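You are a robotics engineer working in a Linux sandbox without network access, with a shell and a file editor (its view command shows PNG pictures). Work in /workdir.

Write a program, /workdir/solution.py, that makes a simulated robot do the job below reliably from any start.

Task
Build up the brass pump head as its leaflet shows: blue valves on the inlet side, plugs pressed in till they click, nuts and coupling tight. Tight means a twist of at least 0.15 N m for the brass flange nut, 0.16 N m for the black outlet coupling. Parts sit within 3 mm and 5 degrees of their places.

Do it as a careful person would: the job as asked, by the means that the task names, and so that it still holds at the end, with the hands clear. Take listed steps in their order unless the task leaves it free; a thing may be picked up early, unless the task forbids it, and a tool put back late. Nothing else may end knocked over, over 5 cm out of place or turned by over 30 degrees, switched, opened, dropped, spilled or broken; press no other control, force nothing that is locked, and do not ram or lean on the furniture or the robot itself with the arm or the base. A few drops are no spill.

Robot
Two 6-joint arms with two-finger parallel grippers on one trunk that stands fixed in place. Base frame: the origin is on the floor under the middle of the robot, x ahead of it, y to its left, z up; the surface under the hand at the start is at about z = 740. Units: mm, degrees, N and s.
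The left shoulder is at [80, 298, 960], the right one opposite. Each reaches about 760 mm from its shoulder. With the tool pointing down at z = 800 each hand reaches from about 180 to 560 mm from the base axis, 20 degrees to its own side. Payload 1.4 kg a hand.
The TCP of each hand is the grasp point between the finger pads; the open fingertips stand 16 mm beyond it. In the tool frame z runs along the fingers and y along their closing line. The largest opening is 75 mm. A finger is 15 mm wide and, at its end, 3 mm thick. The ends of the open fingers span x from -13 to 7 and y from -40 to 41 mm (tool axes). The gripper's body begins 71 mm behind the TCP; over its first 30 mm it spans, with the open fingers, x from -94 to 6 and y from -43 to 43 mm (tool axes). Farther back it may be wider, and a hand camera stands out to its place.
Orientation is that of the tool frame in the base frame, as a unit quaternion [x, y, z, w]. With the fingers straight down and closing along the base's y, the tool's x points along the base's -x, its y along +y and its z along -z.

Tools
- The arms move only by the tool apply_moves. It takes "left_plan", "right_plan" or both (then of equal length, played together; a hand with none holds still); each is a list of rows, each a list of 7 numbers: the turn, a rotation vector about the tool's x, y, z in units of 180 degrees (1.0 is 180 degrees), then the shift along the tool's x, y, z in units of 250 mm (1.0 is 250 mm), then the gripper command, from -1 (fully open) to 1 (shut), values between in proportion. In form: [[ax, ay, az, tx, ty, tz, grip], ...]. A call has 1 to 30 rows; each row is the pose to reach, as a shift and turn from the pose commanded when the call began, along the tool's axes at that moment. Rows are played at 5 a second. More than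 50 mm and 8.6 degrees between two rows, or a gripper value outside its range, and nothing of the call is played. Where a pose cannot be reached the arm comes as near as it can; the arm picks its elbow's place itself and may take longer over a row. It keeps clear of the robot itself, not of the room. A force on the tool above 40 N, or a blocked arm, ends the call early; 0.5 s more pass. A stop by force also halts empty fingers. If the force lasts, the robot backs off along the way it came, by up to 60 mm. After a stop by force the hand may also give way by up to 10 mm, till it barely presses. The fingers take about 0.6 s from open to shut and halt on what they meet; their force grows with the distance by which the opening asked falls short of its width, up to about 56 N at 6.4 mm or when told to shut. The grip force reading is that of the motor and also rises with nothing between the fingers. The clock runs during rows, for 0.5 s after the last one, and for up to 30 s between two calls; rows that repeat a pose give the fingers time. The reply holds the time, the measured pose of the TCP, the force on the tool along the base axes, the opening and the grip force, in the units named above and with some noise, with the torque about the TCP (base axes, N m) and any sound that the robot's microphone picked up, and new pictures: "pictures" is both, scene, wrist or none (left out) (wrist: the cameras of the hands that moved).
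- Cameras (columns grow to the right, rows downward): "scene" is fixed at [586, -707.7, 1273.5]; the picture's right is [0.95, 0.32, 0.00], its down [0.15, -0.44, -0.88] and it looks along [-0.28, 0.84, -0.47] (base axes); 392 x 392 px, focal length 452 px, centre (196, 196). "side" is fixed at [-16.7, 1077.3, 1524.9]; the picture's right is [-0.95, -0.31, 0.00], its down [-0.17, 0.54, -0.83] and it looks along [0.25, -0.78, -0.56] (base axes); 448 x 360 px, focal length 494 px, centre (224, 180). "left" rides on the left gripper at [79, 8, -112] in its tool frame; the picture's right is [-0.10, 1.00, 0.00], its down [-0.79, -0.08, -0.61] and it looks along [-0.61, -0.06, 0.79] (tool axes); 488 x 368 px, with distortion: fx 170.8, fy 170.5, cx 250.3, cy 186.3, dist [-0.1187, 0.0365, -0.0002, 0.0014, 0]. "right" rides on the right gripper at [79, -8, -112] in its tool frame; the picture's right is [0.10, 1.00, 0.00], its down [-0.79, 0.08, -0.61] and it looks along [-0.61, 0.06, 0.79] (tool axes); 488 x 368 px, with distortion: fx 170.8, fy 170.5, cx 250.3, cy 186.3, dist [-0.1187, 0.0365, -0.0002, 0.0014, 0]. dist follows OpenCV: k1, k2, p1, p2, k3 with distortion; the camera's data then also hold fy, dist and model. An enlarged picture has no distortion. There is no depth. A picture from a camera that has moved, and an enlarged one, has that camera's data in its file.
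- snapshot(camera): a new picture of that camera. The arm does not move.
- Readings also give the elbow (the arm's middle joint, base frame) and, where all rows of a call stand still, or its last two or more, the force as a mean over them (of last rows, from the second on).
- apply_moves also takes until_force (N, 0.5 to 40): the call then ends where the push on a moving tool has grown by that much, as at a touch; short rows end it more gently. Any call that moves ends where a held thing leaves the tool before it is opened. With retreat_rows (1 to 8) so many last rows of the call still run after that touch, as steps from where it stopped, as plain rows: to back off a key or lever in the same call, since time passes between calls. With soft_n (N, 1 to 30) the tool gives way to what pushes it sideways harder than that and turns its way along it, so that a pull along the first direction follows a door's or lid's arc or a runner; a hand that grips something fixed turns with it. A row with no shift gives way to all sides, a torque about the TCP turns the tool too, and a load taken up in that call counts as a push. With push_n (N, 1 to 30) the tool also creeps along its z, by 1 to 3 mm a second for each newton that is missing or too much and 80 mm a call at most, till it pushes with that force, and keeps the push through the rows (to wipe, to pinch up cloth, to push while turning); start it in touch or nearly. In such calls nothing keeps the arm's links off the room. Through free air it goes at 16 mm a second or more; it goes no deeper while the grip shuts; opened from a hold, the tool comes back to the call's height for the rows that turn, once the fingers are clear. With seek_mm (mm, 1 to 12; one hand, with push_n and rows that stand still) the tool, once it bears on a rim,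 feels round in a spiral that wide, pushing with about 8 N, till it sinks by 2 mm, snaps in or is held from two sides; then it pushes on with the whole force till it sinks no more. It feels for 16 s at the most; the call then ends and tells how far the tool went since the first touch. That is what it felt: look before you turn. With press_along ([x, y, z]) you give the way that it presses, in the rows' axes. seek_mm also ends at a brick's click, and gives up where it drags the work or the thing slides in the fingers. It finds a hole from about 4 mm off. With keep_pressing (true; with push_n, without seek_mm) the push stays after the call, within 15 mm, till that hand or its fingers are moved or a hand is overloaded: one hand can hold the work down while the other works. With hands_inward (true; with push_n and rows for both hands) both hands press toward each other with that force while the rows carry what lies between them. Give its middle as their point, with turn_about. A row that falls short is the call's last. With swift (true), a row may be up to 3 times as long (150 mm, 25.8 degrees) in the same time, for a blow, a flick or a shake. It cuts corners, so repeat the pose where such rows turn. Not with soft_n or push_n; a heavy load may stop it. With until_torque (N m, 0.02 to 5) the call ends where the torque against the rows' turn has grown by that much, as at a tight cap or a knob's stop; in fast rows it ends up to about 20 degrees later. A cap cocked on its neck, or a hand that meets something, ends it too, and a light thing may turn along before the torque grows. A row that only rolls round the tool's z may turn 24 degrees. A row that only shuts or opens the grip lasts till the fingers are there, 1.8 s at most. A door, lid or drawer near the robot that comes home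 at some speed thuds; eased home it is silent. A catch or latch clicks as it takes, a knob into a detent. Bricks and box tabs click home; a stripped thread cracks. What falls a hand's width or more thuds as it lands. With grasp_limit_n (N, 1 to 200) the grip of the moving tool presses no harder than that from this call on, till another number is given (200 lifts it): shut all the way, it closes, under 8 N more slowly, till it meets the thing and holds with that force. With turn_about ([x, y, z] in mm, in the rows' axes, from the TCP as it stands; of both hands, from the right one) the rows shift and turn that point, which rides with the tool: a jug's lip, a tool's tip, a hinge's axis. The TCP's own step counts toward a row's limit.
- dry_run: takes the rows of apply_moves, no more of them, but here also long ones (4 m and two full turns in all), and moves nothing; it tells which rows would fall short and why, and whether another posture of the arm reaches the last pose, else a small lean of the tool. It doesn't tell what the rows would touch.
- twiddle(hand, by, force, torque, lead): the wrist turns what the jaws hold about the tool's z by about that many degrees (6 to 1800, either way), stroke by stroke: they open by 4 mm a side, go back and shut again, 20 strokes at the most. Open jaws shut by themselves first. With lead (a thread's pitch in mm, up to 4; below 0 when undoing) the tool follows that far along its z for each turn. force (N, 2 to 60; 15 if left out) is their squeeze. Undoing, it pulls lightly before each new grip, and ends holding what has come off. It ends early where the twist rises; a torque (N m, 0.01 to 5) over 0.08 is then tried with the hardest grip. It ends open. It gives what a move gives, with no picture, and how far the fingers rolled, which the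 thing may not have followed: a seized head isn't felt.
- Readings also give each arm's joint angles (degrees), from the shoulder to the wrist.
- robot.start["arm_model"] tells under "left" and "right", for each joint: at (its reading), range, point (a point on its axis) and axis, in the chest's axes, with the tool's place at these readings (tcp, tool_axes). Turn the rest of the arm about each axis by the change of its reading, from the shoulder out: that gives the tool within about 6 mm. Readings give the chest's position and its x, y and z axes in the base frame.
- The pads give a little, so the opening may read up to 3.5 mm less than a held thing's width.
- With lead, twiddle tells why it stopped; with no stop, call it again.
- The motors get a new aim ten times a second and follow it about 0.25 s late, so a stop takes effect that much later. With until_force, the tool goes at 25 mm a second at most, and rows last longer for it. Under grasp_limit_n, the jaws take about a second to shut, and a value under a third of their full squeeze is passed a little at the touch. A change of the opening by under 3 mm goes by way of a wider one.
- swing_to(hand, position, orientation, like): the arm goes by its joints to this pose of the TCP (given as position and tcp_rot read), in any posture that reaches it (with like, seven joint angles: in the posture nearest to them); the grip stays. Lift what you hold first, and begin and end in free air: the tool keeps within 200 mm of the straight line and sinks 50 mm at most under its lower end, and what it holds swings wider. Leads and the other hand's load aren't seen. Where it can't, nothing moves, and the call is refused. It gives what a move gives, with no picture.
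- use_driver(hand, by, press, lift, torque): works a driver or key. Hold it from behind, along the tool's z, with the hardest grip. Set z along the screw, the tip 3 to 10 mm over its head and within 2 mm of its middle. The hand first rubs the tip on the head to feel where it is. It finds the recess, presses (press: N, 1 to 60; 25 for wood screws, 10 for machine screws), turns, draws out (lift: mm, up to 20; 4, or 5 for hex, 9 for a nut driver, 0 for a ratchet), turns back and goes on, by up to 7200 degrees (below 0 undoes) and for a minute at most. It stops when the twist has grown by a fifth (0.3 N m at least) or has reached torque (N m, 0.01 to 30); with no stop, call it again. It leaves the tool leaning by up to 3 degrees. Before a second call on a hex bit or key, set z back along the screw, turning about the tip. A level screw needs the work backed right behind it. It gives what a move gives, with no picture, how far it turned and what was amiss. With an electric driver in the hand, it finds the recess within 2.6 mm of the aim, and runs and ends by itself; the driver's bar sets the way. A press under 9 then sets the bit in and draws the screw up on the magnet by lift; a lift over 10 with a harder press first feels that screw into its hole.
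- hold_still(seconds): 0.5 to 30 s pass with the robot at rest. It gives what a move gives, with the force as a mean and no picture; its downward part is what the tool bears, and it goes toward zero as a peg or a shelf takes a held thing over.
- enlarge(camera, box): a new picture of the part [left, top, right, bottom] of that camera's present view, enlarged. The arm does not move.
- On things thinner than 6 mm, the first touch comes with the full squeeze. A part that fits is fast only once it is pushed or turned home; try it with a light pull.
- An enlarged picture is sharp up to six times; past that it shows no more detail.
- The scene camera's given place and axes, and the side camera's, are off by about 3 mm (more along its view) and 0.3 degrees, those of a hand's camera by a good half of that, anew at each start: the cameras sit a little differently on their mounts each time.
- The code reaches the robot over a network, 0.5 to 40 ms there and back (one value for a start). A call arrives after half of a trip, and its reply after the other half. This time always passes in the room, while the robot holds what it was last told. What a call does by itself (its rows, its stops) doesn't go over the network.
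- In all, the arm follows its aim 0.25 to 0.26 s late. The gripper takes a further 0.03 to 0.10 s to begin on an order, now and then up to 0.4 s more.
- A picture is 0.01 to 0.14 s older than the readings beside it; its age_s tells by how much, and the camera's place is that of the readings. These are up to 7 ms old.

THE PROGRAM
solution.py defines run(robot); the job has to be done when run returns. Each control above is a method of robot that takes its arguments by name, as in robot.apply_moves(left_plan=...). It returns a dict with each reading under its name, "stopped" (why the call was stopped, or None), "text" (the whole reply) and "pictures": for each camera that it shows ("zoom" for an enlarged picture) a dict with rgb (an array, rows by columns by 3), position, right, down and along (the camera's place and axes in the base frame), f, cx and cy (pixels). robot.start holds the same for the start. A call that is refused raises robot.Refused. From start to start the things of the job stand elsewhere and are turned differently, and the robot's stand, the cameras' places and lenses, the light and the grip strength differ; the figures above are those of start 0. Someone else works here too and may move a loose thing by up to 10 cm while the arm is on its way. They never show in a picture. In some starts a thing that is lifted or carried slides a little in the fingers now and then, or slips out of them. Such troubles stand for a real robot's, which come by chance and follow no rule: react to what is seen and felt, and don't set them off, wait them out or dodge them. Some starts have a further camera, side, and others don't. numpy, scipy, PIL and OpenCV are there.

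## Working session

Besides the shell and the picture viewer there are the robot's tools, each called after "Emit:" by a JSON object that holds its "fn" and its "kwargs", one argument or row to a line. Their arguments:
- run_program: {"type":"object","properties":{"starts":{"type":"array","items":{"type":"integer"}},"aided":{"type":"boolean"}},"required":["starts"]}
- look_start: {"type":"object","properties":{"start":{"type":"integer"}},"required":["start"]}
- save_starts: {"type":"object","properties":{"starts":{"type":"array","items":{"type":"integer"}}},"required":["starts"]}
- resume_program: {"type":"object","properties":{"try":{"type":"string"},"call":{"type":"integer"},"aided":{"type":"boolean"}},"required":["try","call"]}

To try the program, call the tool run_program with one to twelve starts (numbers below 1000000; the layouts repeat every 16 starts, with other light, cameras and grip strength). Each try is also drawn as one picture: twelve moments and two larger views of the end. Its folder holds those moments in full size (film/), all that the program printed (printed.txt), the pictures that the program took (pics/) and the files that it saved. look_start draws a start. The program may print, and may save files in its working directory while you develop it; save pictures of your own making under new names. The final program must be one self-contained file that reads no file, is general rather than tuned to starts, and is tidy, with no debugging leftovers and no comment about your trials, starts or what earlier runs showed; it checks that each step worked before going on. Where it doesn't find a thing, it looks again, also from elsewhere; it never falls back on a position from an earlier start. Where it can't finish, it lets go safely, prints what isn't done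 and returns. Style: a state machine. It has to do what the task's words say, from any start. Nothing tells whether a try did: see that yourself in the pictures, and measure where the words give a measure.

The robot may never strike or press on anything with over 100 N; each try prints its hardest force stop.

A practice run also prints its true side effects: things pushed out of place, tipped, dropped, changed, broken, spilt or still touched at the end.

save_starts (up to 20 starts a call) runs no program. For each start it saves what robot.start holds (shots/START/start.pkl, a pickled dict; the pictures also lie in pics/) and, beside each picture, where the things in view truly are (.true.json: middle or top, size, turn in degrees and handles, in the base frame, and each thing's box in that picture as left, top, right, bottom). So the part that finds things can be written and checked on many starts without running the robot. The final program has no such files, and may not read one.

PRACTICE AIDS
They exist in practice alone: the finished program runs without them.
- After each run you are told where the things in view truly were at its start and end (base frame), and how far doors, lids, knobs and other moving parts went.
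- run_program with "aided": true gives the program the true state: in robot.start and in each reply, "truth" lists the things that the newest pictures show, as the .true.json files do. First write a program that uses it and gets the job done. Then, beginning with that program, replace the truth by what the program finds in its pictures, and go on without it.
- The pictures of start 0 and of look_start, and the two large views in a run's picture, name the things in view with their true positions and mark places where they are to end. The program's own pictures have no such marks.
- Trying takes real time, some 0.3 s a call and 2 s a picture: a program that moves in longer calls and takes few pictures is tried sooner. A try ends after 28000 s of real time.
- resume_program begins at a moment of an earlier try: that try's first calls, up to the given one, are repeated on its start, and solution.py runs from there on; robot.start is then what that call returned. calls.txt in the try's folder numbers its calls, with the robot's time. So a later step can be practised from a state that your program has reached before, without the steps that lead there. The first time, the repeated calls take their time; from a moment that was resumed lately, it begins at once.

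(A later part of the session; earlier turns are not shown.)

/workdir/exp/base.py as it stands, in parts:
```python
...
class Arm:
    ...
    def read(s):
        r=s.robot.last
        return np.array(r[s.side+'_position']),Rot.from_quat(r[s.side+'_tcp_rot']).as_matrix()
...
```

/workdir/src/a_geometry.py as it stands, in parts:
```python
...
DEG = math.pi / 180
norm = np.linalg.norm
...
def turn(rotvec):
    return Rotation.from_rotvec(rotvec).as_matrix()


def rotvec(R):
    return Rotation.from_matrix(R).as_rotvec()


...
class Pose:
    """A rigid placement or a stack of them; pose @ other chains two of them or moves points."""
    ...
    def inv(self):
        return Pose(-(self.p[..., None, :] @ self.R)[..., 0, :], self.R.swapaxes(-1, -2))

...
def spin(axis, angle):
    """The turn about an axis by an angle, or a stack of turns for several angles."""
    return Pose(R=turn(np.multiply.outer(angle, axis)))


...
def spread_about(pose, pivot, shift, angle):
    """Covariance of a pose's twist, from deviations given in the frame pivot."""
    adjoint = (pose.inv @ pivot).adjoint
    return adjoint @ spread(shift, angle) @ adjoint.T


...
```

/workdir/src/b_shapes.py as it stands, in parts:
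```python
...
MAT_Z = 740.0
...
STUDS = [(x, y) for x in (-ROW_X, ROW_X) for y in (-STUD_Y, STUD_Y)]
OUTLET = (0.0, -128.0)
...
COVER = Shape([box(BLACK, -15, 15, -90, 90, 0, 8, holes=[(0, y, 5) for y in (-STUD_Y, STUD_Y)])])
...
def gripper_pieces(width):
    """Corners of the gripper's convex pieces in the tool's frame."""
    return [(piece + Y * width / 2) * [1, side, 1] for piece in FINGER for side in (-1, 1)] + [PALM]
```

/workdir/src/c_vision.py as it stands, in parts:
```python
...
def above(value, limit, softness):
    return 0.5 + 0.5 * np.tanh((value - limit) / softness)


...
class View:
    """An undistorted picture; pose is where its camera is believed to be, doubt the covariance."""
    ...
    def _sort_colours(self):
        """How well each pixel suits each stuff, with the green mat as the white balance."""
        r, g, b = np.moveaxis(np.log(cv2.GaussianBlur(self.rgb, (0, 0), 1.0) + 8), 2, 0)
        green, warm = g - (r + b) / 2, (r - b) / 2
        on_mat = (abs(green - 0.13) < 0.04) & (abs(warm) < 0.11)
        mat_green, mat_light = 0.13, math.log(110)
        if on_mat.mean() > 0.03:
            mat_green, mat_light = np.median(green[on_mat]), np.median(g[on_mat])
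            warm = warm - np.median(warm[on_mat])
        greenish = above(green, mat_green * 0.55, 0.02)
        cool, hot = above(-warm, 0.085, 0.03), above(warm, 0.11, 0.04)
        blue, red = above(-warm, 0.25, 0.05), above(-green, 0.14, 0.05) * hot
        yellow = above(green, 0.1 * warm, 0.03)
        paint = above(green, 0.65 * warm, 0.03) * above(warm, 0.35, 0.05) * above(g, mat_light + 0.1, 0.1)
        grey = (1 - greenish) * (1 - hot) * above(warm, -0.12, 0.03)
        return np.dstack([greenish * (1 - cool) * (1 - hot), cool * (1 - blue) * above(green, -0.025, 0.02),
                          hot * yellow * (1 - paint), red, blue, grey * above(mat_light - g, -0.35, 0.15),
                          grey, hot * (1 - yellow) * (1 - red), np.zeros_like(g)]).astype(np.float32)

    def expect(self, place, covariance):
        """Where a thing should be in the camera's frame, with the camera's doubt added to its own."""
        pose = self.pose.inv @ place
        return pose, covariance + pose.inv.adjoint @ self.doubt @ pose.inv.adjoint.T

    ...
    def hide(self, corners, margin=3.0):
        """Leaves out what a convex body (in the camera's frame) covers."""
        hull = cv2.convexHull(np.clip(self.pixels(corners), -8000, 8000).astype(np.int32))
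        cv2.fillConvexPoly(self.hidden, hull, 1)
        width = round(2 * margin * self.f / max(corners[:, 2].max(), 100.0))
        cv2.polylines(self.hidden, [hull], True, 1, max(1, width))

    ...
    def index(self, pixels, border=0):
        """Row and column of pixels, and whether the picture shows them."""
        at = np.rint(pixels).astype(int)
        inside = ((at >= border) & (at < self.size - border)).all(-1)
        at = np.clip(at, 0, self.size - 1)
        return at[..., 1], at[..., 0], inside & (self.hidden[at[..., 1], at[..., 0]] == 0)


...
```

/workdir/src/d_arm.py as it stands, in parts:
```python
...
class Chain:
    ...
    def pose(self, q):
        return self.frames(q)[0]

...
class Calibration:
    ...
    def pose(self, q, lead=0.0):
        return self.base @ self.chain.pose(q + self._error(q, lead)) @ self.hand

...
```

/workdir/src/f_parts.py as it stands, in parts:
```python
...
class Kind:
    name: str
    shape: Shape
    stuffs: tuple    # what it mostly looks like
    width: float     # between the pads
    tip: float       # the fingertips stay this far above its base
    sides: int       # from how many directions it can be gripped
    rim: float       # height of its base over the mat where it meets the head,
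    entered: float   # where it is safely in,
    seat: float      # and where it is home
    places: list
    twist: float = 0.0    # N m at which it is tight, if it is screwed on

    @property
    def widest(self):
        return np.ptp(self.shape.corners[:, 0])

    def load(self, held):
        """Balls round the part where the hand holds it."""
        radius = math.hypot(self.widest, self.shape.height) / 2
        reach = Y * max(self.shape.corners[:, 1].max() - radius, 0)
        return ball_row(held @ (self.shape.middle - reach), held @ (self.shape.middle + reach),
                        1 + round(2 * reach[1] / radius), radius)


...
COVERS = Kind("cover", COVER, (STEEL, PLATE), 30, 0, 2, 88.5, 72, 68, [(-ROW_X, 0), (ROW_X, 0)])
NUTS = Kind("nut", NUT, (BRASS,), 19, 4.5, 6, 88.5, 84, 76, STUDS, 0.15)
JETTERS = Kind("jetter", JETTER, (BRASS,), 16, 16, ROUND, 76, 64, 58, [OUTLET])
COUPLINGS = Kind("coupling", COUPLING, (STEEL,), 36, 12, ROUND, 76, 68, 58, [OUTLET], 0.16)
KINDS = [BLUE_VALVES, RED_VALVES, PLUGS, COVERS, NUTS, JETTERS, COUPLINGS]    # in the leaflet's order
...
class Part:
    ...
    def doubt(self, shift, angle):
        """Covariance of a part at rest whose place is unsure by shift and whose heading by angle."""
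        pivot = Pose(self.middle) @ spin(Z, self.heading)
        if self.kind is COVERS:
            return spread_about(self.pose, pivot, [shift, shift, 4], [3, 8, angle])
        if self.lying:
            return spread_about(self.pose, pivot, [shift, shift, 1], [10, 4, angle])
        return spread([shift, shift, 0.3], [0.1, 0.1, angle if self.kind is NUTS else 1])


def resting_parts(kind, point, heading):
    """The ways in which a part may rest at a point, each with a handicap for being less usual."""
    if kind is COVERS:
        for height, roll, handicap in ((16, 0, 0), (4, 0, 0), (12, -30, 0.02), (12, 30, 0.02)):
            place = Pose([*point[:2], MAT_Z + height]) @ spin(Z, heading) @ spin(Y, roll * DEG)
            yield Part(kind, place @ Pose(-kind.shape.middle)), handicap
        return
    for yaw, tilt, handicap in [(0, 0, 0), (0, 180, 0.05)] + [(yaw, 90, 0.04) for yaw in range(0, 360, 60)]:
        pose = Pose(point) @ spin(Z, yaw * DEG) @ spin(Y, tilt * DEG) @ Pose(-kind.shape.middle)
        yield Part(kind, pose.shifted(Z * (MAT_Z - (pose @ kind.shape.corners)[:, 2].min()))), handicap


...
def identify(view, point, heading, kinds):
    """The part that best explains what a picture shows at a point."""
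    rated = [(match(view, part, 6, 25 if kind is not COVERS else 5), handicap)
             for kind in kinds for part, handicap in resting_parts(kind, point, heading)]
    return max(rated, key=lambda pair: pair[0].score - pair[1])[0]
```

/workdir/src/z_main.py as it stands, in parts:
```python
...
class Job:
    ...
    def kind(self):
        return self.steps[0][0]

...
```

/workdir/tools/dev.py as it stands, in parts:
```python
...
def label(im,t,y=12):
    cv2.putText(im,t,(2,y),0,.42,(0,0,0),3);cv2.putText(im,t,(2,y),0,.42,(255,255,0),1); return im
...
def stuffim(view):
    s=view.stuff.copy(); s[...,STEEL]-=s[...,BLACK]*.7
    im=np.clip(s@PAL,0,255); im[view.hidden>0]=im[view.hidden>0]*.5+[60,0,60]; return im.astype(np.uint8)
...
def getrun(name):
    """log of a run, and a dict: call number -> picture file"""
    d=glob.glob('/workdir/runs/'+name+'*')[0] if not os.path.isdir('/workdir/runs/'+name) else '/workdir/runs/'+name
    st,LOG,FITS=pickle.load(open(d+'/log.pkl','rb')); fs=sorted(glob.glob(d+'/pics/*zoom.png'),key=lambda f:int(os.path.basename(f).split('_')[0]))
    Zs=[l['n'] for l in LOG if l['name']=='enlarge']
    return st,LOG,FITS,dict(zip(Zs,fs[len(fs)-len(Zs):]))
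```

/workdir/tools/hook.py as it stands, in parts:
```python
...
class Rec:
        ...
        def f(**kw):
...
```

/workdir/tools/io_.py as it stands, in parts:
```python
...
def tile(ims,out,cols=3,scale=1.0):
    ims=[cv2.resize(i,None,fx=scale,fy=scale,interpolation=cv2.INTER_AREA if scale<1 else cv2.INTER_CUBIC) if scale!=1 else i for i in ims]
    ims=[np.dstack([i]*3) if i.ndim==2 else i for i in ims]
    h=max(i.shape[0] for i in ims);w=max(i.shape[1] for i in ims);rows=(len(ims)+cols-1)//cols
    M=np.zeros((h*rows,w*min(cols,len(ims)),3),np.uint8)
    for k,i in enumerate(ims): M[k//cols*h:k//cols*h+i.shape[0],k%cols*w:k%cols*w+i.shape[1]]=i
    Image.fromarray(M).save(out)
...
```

```bash
cd /workdir && grep -h "press\|seated" runs/015_start2[37]/notes.txt | grep -B6 -A1 "press.*snap" | cut -c1-100 | head -20; for r in 19 22 23 27; do awk '/CHOOSE cover/{n=1} /CHOOSE nut/{n=0} n' runs/015_start$r/notes.txt | grep -E "identify|plan|down|seated| IN |held" | awk '/held/{k++; if(k>2) next} {print}' | cut -c1-150; done; ./py tools/show.py 015_start23 150 215 4 330 COVER
```

```text
[140 226s]   press 4 47.54 
[141 227s]   press 7 45.50 
[142 228s]   press 10 42.44 snap
[147 232s]   seated 0.69 102 [0.17 0.12 0.19] -14.70 -0.00
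--
[514 900s]   seated 0.65 234 [0.42 0.15 3.56] -104.74 -0.00
[521 916s]   seated 0.65 235 [0.39 0.17 3.5] 136.87 0.00
[528 931s]   seated 0.67 236 [0.4 0.12 3.75] 18.91 0.00
[127 194s]   seated 0.77 45 [-0.18 -0.2 0.23] 1.06 -0.00
[198 315s]   press 4 48.45 
[199 316s]   press 7 47.12 
[200 317s]   press 10 45.33 snap
[205 321s]   seated 0.67 114 [0.09 0.13 0.61] -14.54 0.00
[165 246s]   plan right 21.73 [59. 25. 127. 20. -4. -30.] lean 10
[168 249s]   identify cover 0.28 [206.6 -74.7 750.5] tilt 8 heading -7
[169 249s]   identify coupling 0.34 [267.6 -45.3 762.7] tilt 106 heading 179
[170 249s]   identify cover 0.47 [215.6 -66.7 752.2] tilt 4 heading -179
[173 254s]   plan right 5.72 [49. 28. 124. 18. -1. -39.] lean 11
[176 256s]   identify cover 0.51 [215.9 -47.6 754.1] tilt 1 heading 1
[177 256s]   identify coupling 0.33 [293.5 -75.8 760.2] tilt 94 heading -2
[178 256s]   identify cover 0.67 [283.1 -65.6 754.9] tilt 0 heading -1
[178 256s]   plan right 5.23 [51. 35. 111. 35. 1. -37.] lean 0
[180 263s]   down [-2.7 -2.88 -6.68]
[185 269s]   held 0.70 [0.45 1.11 -0.51 -0.04 0.08 -0.12] slid 0.60 [-0.09 -8.07 5.94 -7.07 0.11 -0.5]
[187 271s]   held 0.68 [-0.01 0.08 -0.22 0.06 0.04 -0.01] slid 0.68 [-0.04 0.09 -0.56 -0.03 0.11 -0.]
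[272 468s] IN [0.35 1.82 -15.03 1.83 0.66 -0.09] [0. 1.2 4.3]
[276 472s]   seated 0.71 186 [-0.17 0.78 7.15] 0.30 0.03
[174 257s]   plan left 7.33 [-60. 34. 112. 20. 1. 23.] lean 11
[177 260s]   identify cover 0.71 [271.1 -39.9 754.1] tilt 1 heading 9
[177 260s]   plan left 6.81 [-58. 35. 109. 24. 6. 24.] lean 10
[179 265s]   down [-1.66 -0.74 1.12]
[184 271s]   held 0.75 [3.33 -0.45 0.47 -0.46 0.02 -0.43] slid 0.75 [3.33 -0.5 0.38 -0.46 0.03 -0.43]
[186 273s]   held 0.75 [0.05 -0.04 0.13 -0.14 -0.02 0.06] slid 0.74 [0.05 -0.06 0.13 -0.17 -0.03 0.05]
[259 464s] IN [-1.4 -0.12 -15.88 0.89 -0.71 -0.26] [1.7 -1.8 5.]
[263 467s]   seated 0.78 209 [-0.05 0.34 6.44] -0.10 0.17
[147 232s]   plan right 7.14 [21. 43. 101. 32. -12. 107.] lean 12
[151 242s]   identify cover 0.71 [433.3 -83.7 753.8] tilt 7 heading 180
[151 242s]   plan right 7.77 [22. 38. 113. 16. -8. 108.] lean 16
[153 248s]   down [0.15 0.14 0.62]
[158 254s]   held 0.60 [0.46 -0.6 -0.38 -0.64 -0.12 0.28] slid 0.61 [0.11 -0.91 -3.01 -2.57 -0.25 0.52]
[160 256s]   held 0.57 [0.08 -0.29 -0.33 -0.26 -0.1 -0.12] slid 0.58 [-0.35 -0.57 -2.77 -1.77 -0.17 0.15]
[208 339s] IN [-0.22 0.28 -8.7 -0.36 1.55 0.05] [3.3 -0.3 7.9]
[212 342s]   seated 0.76 254 [0.09 -0.05 -0.9] -179.98 0.17
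[205 321s]   plan right 10.67 [32. 33. 115. 11. -25. -53.] lean 30
[209 331s]   identify coupling 0.35 [365.2 -98. 756.7] tilt 92 heading 179
[210 331s]   identify cover 0.64 [374.9 -37.7 754.8] tilt 16 heading 179
[210 331s]   plan right 6.78 [35. 47. 88. 43. -25. -51.] lean 25
[212 338s]   down [1.33 -0.57 1.]
[217 343s]   held 0.62 [-0.85 -0.33 -1.12 -1.72 0.18 0.71] slid 0.63 [-0.73 -0.21 -3.09 -0.65 0.26 0.79]
[219 346s]   held 0.58 [0.13 0.86 0.43 1.36 0.05 -0.25] slid 0.60 [0.14 1.61 0.65 2.25 0.17 -0.22]
[268 426s] IN [-15.37 -9.93 -18.57 2.73 4.57 0.03] [-1.2 -1.3 1.5]
[272 430s]   seated 0.28 153 [-0.82 0.19 -4.53] 179.60 -0.35
```

View /workdir/view/a.png

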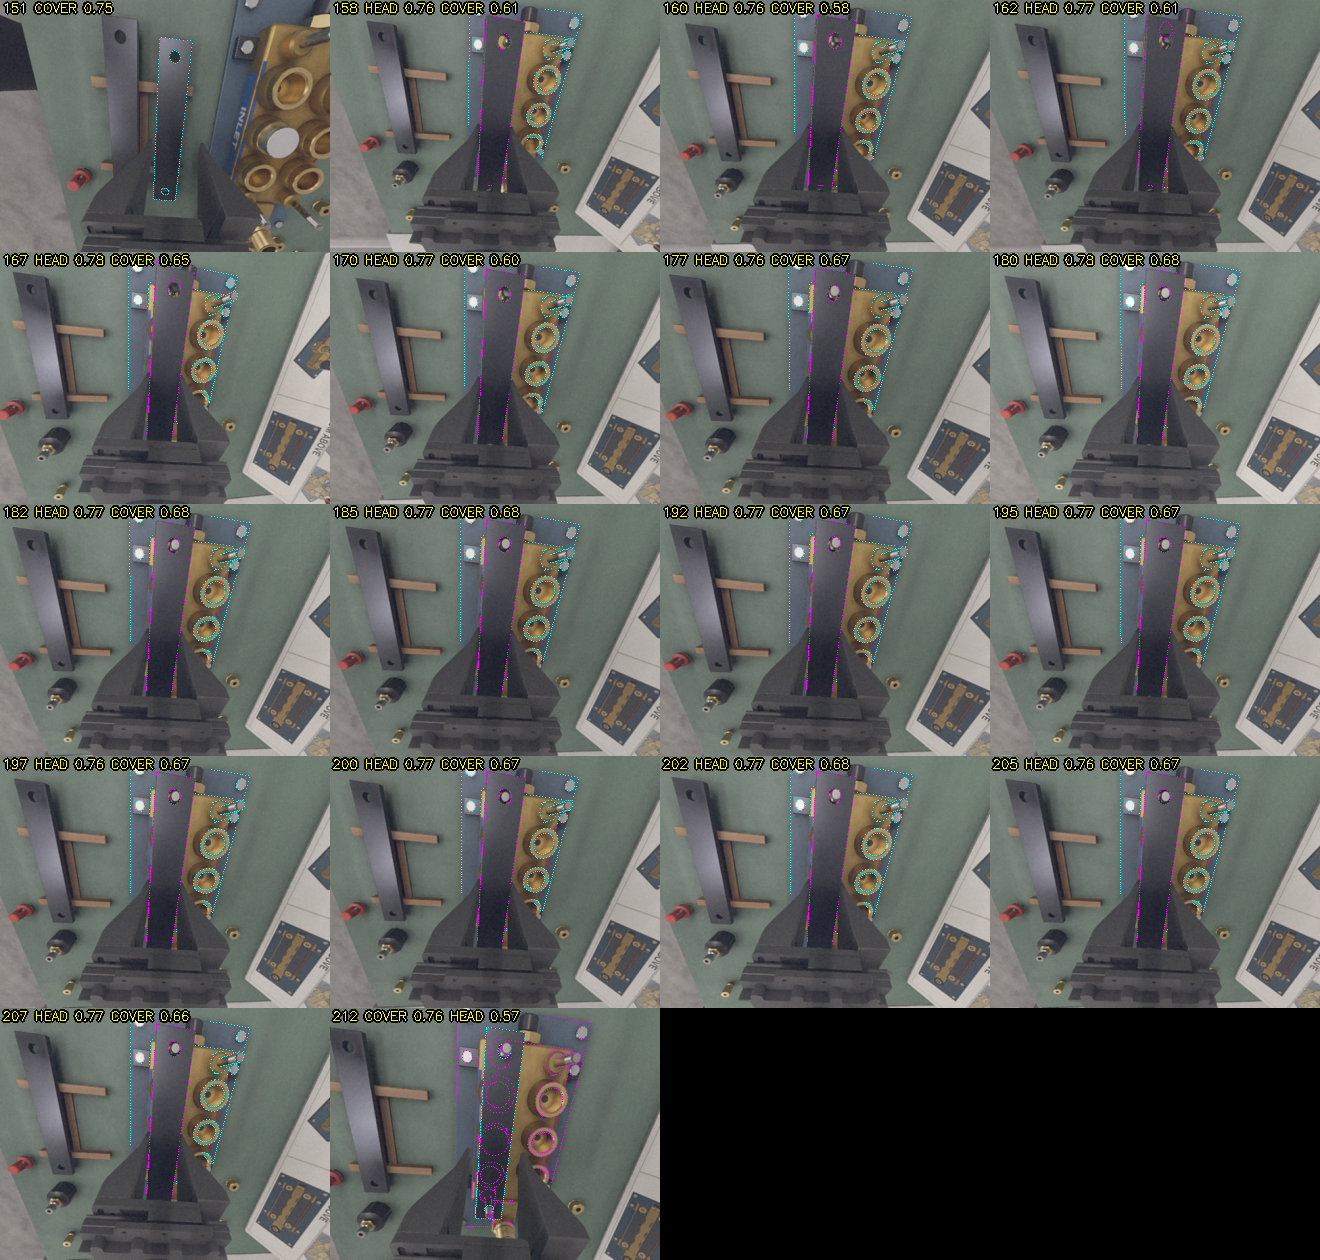

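```bash
cd /workdir && ./py tools/show.py 015_start27 205 228 3 430 COVER
```

```text
(no output)
```

View /workdir/view/a.png

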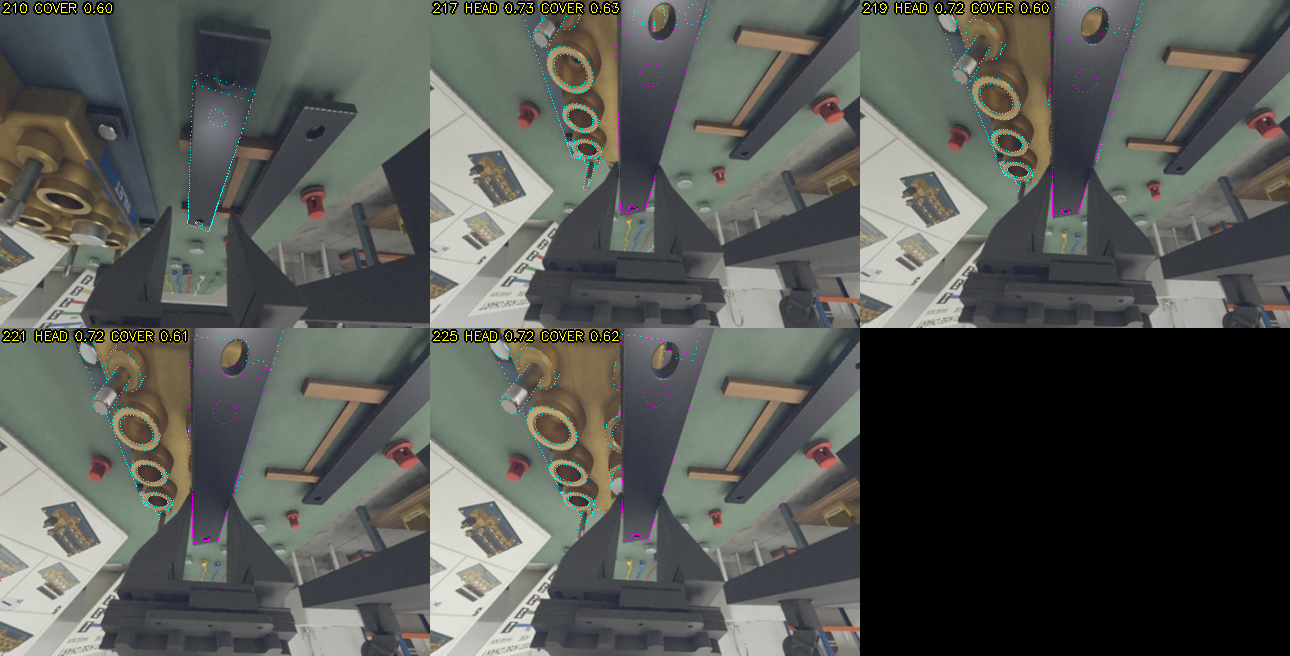

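```bash
cd /workdir && python3 - <<'E'
import json,glob
for s in range(16):
    T=json.load(open(glob.glob(f'shots/{s}/pics/*scene.true.json')[0])); T=T if isinstance(T,list) else T.get('things',T)
    print(s,[{k:v for k,v in t.items() if k not in('name','box','handles')} for t in T if 'cover' in t['name']] if s<2 else [[*t['middle'],t.get('turn',t.get('turned')),*t['size']] for t in T if 'cover' in t['name']])
E
```

```text
0 [{'centre': [218.0, 23.0, 756.0], 'size': [180.0, 30.0, 8.0], 'yaw': -99.0, 'tilt': 0, 'foot_top_z': [752.0, 760.0]}, {'centre': [280.0, 18.0, 756.0], 'size': [180.0, 30.0, 8.0], 'yaw': -90.0, 'tilt': 0, 'foot_top_z': [752.0, 760.0]}]
1 [{'centre': [288.0, 3.0, 752.0], 'size': [180.0, 30.0, 8.0], 'yaw': -86.0, 'tilt': 36, 'foot_top_z': [740.0, 764.0]}, {'centre': [374.0, 16.0, 756.0], 'size': [180.0, 30.0, 8.0], 'yaw': -82.0, 'tilt': 0, 'foot_top_z': [752.0, 760.0]}]Traceback (most recent call last):
  File "<stdin>", line 4, in <module>
KeyError: 'middle'
```

```bash
cd /workdir && cat >> tools/dev.py <<'E'
def truth(s):
    T=json.load(open(glob.glob(f'/workdir/shots/{s%16}/pics/*scene.true.json')[0])); return T if isinstance(T,list) else T['things']
def note(*a): pass
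E
cat > /tmp/cv2.py <<'E'
from dev import *
for s in range(16): print(s,[(*map(int,t['centre']),int(t['yaw']),t['tilt'],int(t['foot_top_z'][0])) for t in truth(s) if 'cover' in t['name']])
ims=[]; pts=[]
for r in['014_start19','014_start22','014_start27','015_start23','015_start18','015_start27','015_start19']:
    st,LOG,FITS,F=getrun(r)
    ns=[f['n'] for f in FITS if f['name']=='COVER' and f['support']>.55]
    ns=[n for n in ns if n<66][:2] if r[2]=='4' or r[-2:] in('23','18') else [n for n in ns if n>66][:1]
    for n in ns:
        p=dict(LOG[n-1]['rep']['pictures']['zoom'],rgb=np.array(Image.open(F[n]).convert('RGB'))); v=View(p)
        k=260/max(v.size); ims+=[cv2.resize(x,None,fx=k,fy=k,interpolation=cv2.INTER_AREA) for x in(v.rgb.astype(np.uint8),stuffim(v))]; label(ims[-2],f'{r[-2:]} {n}')
tile(ims,'view/a.png',6)
E
./py /tmp/cv2.py
```

```text
Traceback (most recent call last):
  File "/tmp/cv2.py", line 1, in <module>
    from dev import *
  File "/workdir/tools/dev.py", line 3, in <module>
    from io_ import *
  File "/workdir/tools/io_.py", line 1, in <module>
    import json, numpy as np, cv2, pickle
  File "/tmp/cv2.py", line 2, in <module>
    for s in range(16): print(s,[(*map(int,t['centre']),int(t['yaw']),t['tilt'],int(t['foot_top_z'][0])) for t in truth(s) if 'cover' in t['name']])
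                                                                                                                  ^^^^^
NameError: name 'truth' is not defined
```

View /workdir/view/a.png

```text
The path /workdir/view/a.png does not exist. Please provide a valid path.
```

```bash
cd /workdir && mv /tmp/cv2.py /tmp/cvb.py && rm -rf /tmp/__pycache__ && ./py /tmp/cvb.py
```

```text
0 [(218, 23, 756, -99, 0, 752), (280, 18, 756, -90, 0, 752)]
1 [(288, 3, 752, -86, 36, 740), (374, 16, 756, -82, 0, 752)]
2 [(220, -32, 756, -90, 0, 752), (280, -32, 756, -90, 0, 752)]
3 [(220, -82, 756, -90, 0, 752), (286, -72, 756, -91, 0, 752)]
4 [(220, 18, 756, -90, 0, 752), (288, 16, 756, -94, 0, 752)]
5 [(218, -38, 756, -95, 0, 752), (287, -27, 756, -95, 0, 752)]
6 [(269, -36, 756, -81, 0, 752), (331, -34, 756, -87, 0, 752)]
7 [(380, -72, 756, -90, 0, 752), (430, -82, 756, -90, 0, 752)]
8 [(426, -44, 756, -45, 0, 752), (470, 1, 756, -45, 0, 752)]
9 [(205, -82, 752, -86, 5, 740), (296, 18, 756, -87, 0, 752)]
10 [(291, 13, 753, -85, 24, 740), (390, -1, 756, -86, 0, 752)]
11 [(320, -32, 756, -90, 0, 752), (378, -56, 756, -91, 0, 752)]
12 [(173, 49, 744, -91, 0, 740), (286, 55, 756, -94, 0, 752)]
13 [(202, -111, 756, -97, 0, 752), (285, -141, 756, -95, 0, 752)]
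14 [(189, 28, 751, -90, 31, 740), (279, 14, 756, -78, 0, 752)]
15 [(192, -155, 754, -78, 6, 740), (282, -142, 756, -81, 0, 752)]
```

View /workdir/view/a.png

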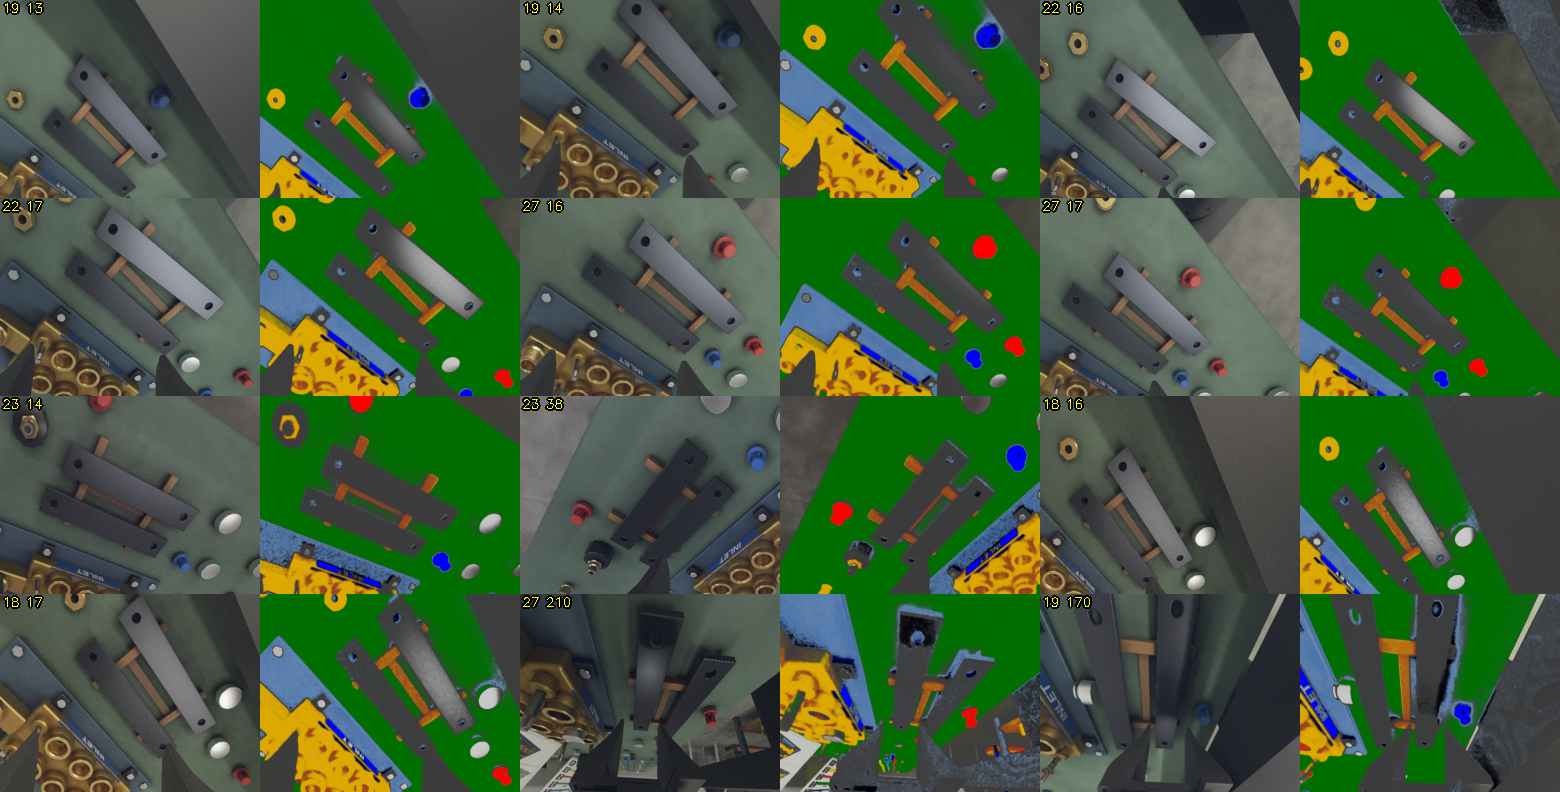

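```bash
cd /workdir && python3 - <<'E'
p='src/c_vision.py'; s=open(p).read()
old=s[s.index("        grey = (1 - greenish) * (1 - hot) * above(warm, -0.12, 0.03)"):s.index("    def expect(")]
s=s.replace(old,"""        plate, grey = cool * (1 - blue) * above(green, -0.025, 0.02), (1 - greenish) * (1 - hot)
        return np.dstack([greenish * (1 - cool) * (1 - hot), plate, hot * yellow * (1 - paint), red, blue,
                          grey * (1 - plate) * (1 - blue) * above(mat_light - g, -0.6, 0.15),
                          grey * above(warm, -0.12, 0.03), hot * (1 - yellow) * (1 - red),
                          np.zeros_like(g)]).astype(np.float32)

""")
open(p,'w').write(s)
p='src/f_parts.py'; s=open(p).read()
s=s.replace("""            return spread_about(self.pose, pivot, [shift, shift, 4], [3, 8, angle])""","""            return spread_about(self.pose, pivot, [shift, shift, 1.5], [0.7, 0.7 + self.pose.tilt / (4 * DEG), angle])""")
s=s.replace("""        for height, roll, handicap in ((16, 0, 0), (4, 0, 0), (12, -30, 0.02), (12, 30, 0.02)):
            place = Pose([*point[:2], MAT_Z + height]) @ spin(Z, heading) @ spin(Y, roll * DEG)
            yield Part(kind, place @ Pose(-kind.shape.middle)), handicap
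""","""        for height, axis, tilt in ((16, X, 0), (4, X, 0), (12, Y, -30), (12, Y, 30), (13, X, -5), (13, X, 5)):
            place = Pose([*point[:2], MAT_Z + height]) @ spin(Z, heading) @ spin(axis, tilt * DEG)
            yield Part(kind, place @ Pose(-kind.shape.middle)), 0.02 * (tilt != 0)
""")
s=s.replace("ROUND, 76, 68, 58, [OUTLET], 0.16)","ROUND, 75.3, 68, 61.5, [OUTLET], 0.16, 1.5)").replace("88.5, 84, 76, STUDS, 0.15)","88.5, 84, 76, STUDS, 0.15, 1.25)").replace("ROUND, 76, 64, 58,","ROUND, 75.3, 66, 58,")
s=s.replace("""    twist: float = 0.0    # N m at which it is tight, if it is screwed on
""","""    twist: float = 0.0    # N m at which it is tight, if it is screwed on
    pitch: float = 0.0
""")
open(p,'w').write(s)
E
cat > tools/covtest.py <<'E'
from dev import *
import types
from multiprocessing import Pool
def one(r):
    st,LOG,FITS,F=getrun(r); out=[]; s=int(r.split('start')[1])
    for t in [t for t in truth(s) if 'cover' in t['name']]:
        c=np.array(t['centre']); V=[]
        for l in LOG:
            if l['name']=='enlarge' and l['kw']['camera'] in('left','right') and 'cam' in l and (l['n']<66 or (r,l['n']) in(('015_start27',210),('015_start19',170),('015_start19',178),('015_start23',151),('015_start22',177))):
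                p=l['rep']['pictures']['zoom']; P=Pose(*l['cam'][:2]); x=P.inv@(Pose(c)@spin(Z,(t['yaw']+90)*DEG)@COVER.corners); sz=np.array(Image.open(F[l['n']]).size); u=x[:,:2]/x[:,2:]*p['f']+[p['cx'],p['cy']]
                if (u>0).all() and (u<sz).all() and (x[:,2]>0).all(): V.append((-norm(np.ptp(u,axis=0)),l['n'],tuple((P.p/15).round())))
        seen=set(); line=f"{s%16} {t['centre'][0]:.0f} z{t['centre'][2]-740:.0f} t{t['tilt']}: "
        for _,n,key in sorted(V):
            if key in seen or len(seen)>=4: continue
            seen.add(key); l=LOG[n-1]; v=View(dict(l['rep']['pictures']['zoom'],rgb=np.array(Image.open(F[n]).convert('RGB'))),Pose(*l['cam'][:2]))
            m=Pose((79,8 if l['kw']['camera']=='left' else -8,-112),turn(rotvec(np.array([[-.1,1,0],[-.79,-.08,-.61],[-.61,-.06,.79]] if l['kw']['camera']=='left' else [[.1,1,0],[-.79,.08,-.61],[-.61,.06,.79]]).T)))
            for g in gripper_pieces(75 if n<66 else 43): v.hide(m.inv@g,2.)
            p=identify(v,c+np.r_[np.random.randn(2)*4,0],(t['yaw']+90+np.random.randn()*2)*DEG,[COVERS]); d=p.middle-c
            line+=f"[{n} {p.score:.2f} {d[0]:.0f},{d[1]:.0f},{d[2]:.1f} t{p.pose.tilt/DEG:.0f}] "
        out.append(line)
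    return '\n'.join(out)
if __name__=='__main__':
    for x in Pool(2).imap(one,[f'012_start{s}' for s in(16,17,24,25,28,30)]+[f'015_start{s}' for s in(18,19,22,23,27)]): print(x)
E
./py tools/covtest.py
```

```text
0 218 z16 t0: 
0 280 z16 t0: 
1 288 z12 t36: 
1 374 z16 t0: 
8 426 z16 t0: 
8 470 z16 t0: 
9 205 z12 t5: 
9 296 z16 t0: 
12 173 z4 t0: 
12 286 z16 t0: 
14 189 z11 t31: 
14 279 z16 t0: 
2 220 z16 t0: [17 0.71 -2,2,-1.8 t0] [39 0.67 -2,1,0.1 t0] 
2 280 z16 t0: [17 0.81 -1,2,-1.2 t1] [37 0.65 2,-12,-10.0 t1] [39 0.70 0,-2,-11.4 t1] 
3 220 z16 t0: [178 0.62 -5,6,-3.4 t3] [13 0.69 -3,7,-1.5 t0] [36 0.54 -3,6,-0.2 t0] 
3 286 z16 t0: [14 0.80 -3,7,-1.0 t0] [35 0.62 3,-13,1.6 t1] [178 0.73 -3,6,-0.9 t0] [36 0.75 -3,6,-0.7 t0] 
6 269 z16 t0: [17 0.80 1,-1,-2.0 t0] [37 0.78 2,5,-10.3 t2] [177 0.74 2,-4,-1.5 t0] [41 0.77 1,-5,-8.6 t1] 
6 331 z16 t0: [17 0.83 2,-1,-1.2 t0] [177 0.64 6,-4,-7.0 t1] [41 0.73 2,-1,-0.9 t0] 
7 380 z16 t0: [14 0.74 5,-1,-1.3 t1] [38 0.71 7,-7,-8.3 t2] [151 0.67 1,-1,-5.2 t17] 
7 430 z16 t0: [14 0.74 4,-2,-0.4 t0] [151 0.75 3,-2,-2.5 t8] [38 0.68 4,-3,-0.7 t0] 
11 320 z16 t0: [16 0.76 -2,0,-2.2 t1] [38 0.72 -2,6,-8.8 t2] [210 0.66 -6,2,-5.1 t1] [42 0.71 -2,-0,-0.9 t0] 
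11 378 z16 t0: [16 0.80 -2,-1,-0.9 t0] [210 0.67 -4,2,-2.0 t14] [42 0.72 -2,-1,-0.7 t1] 
```

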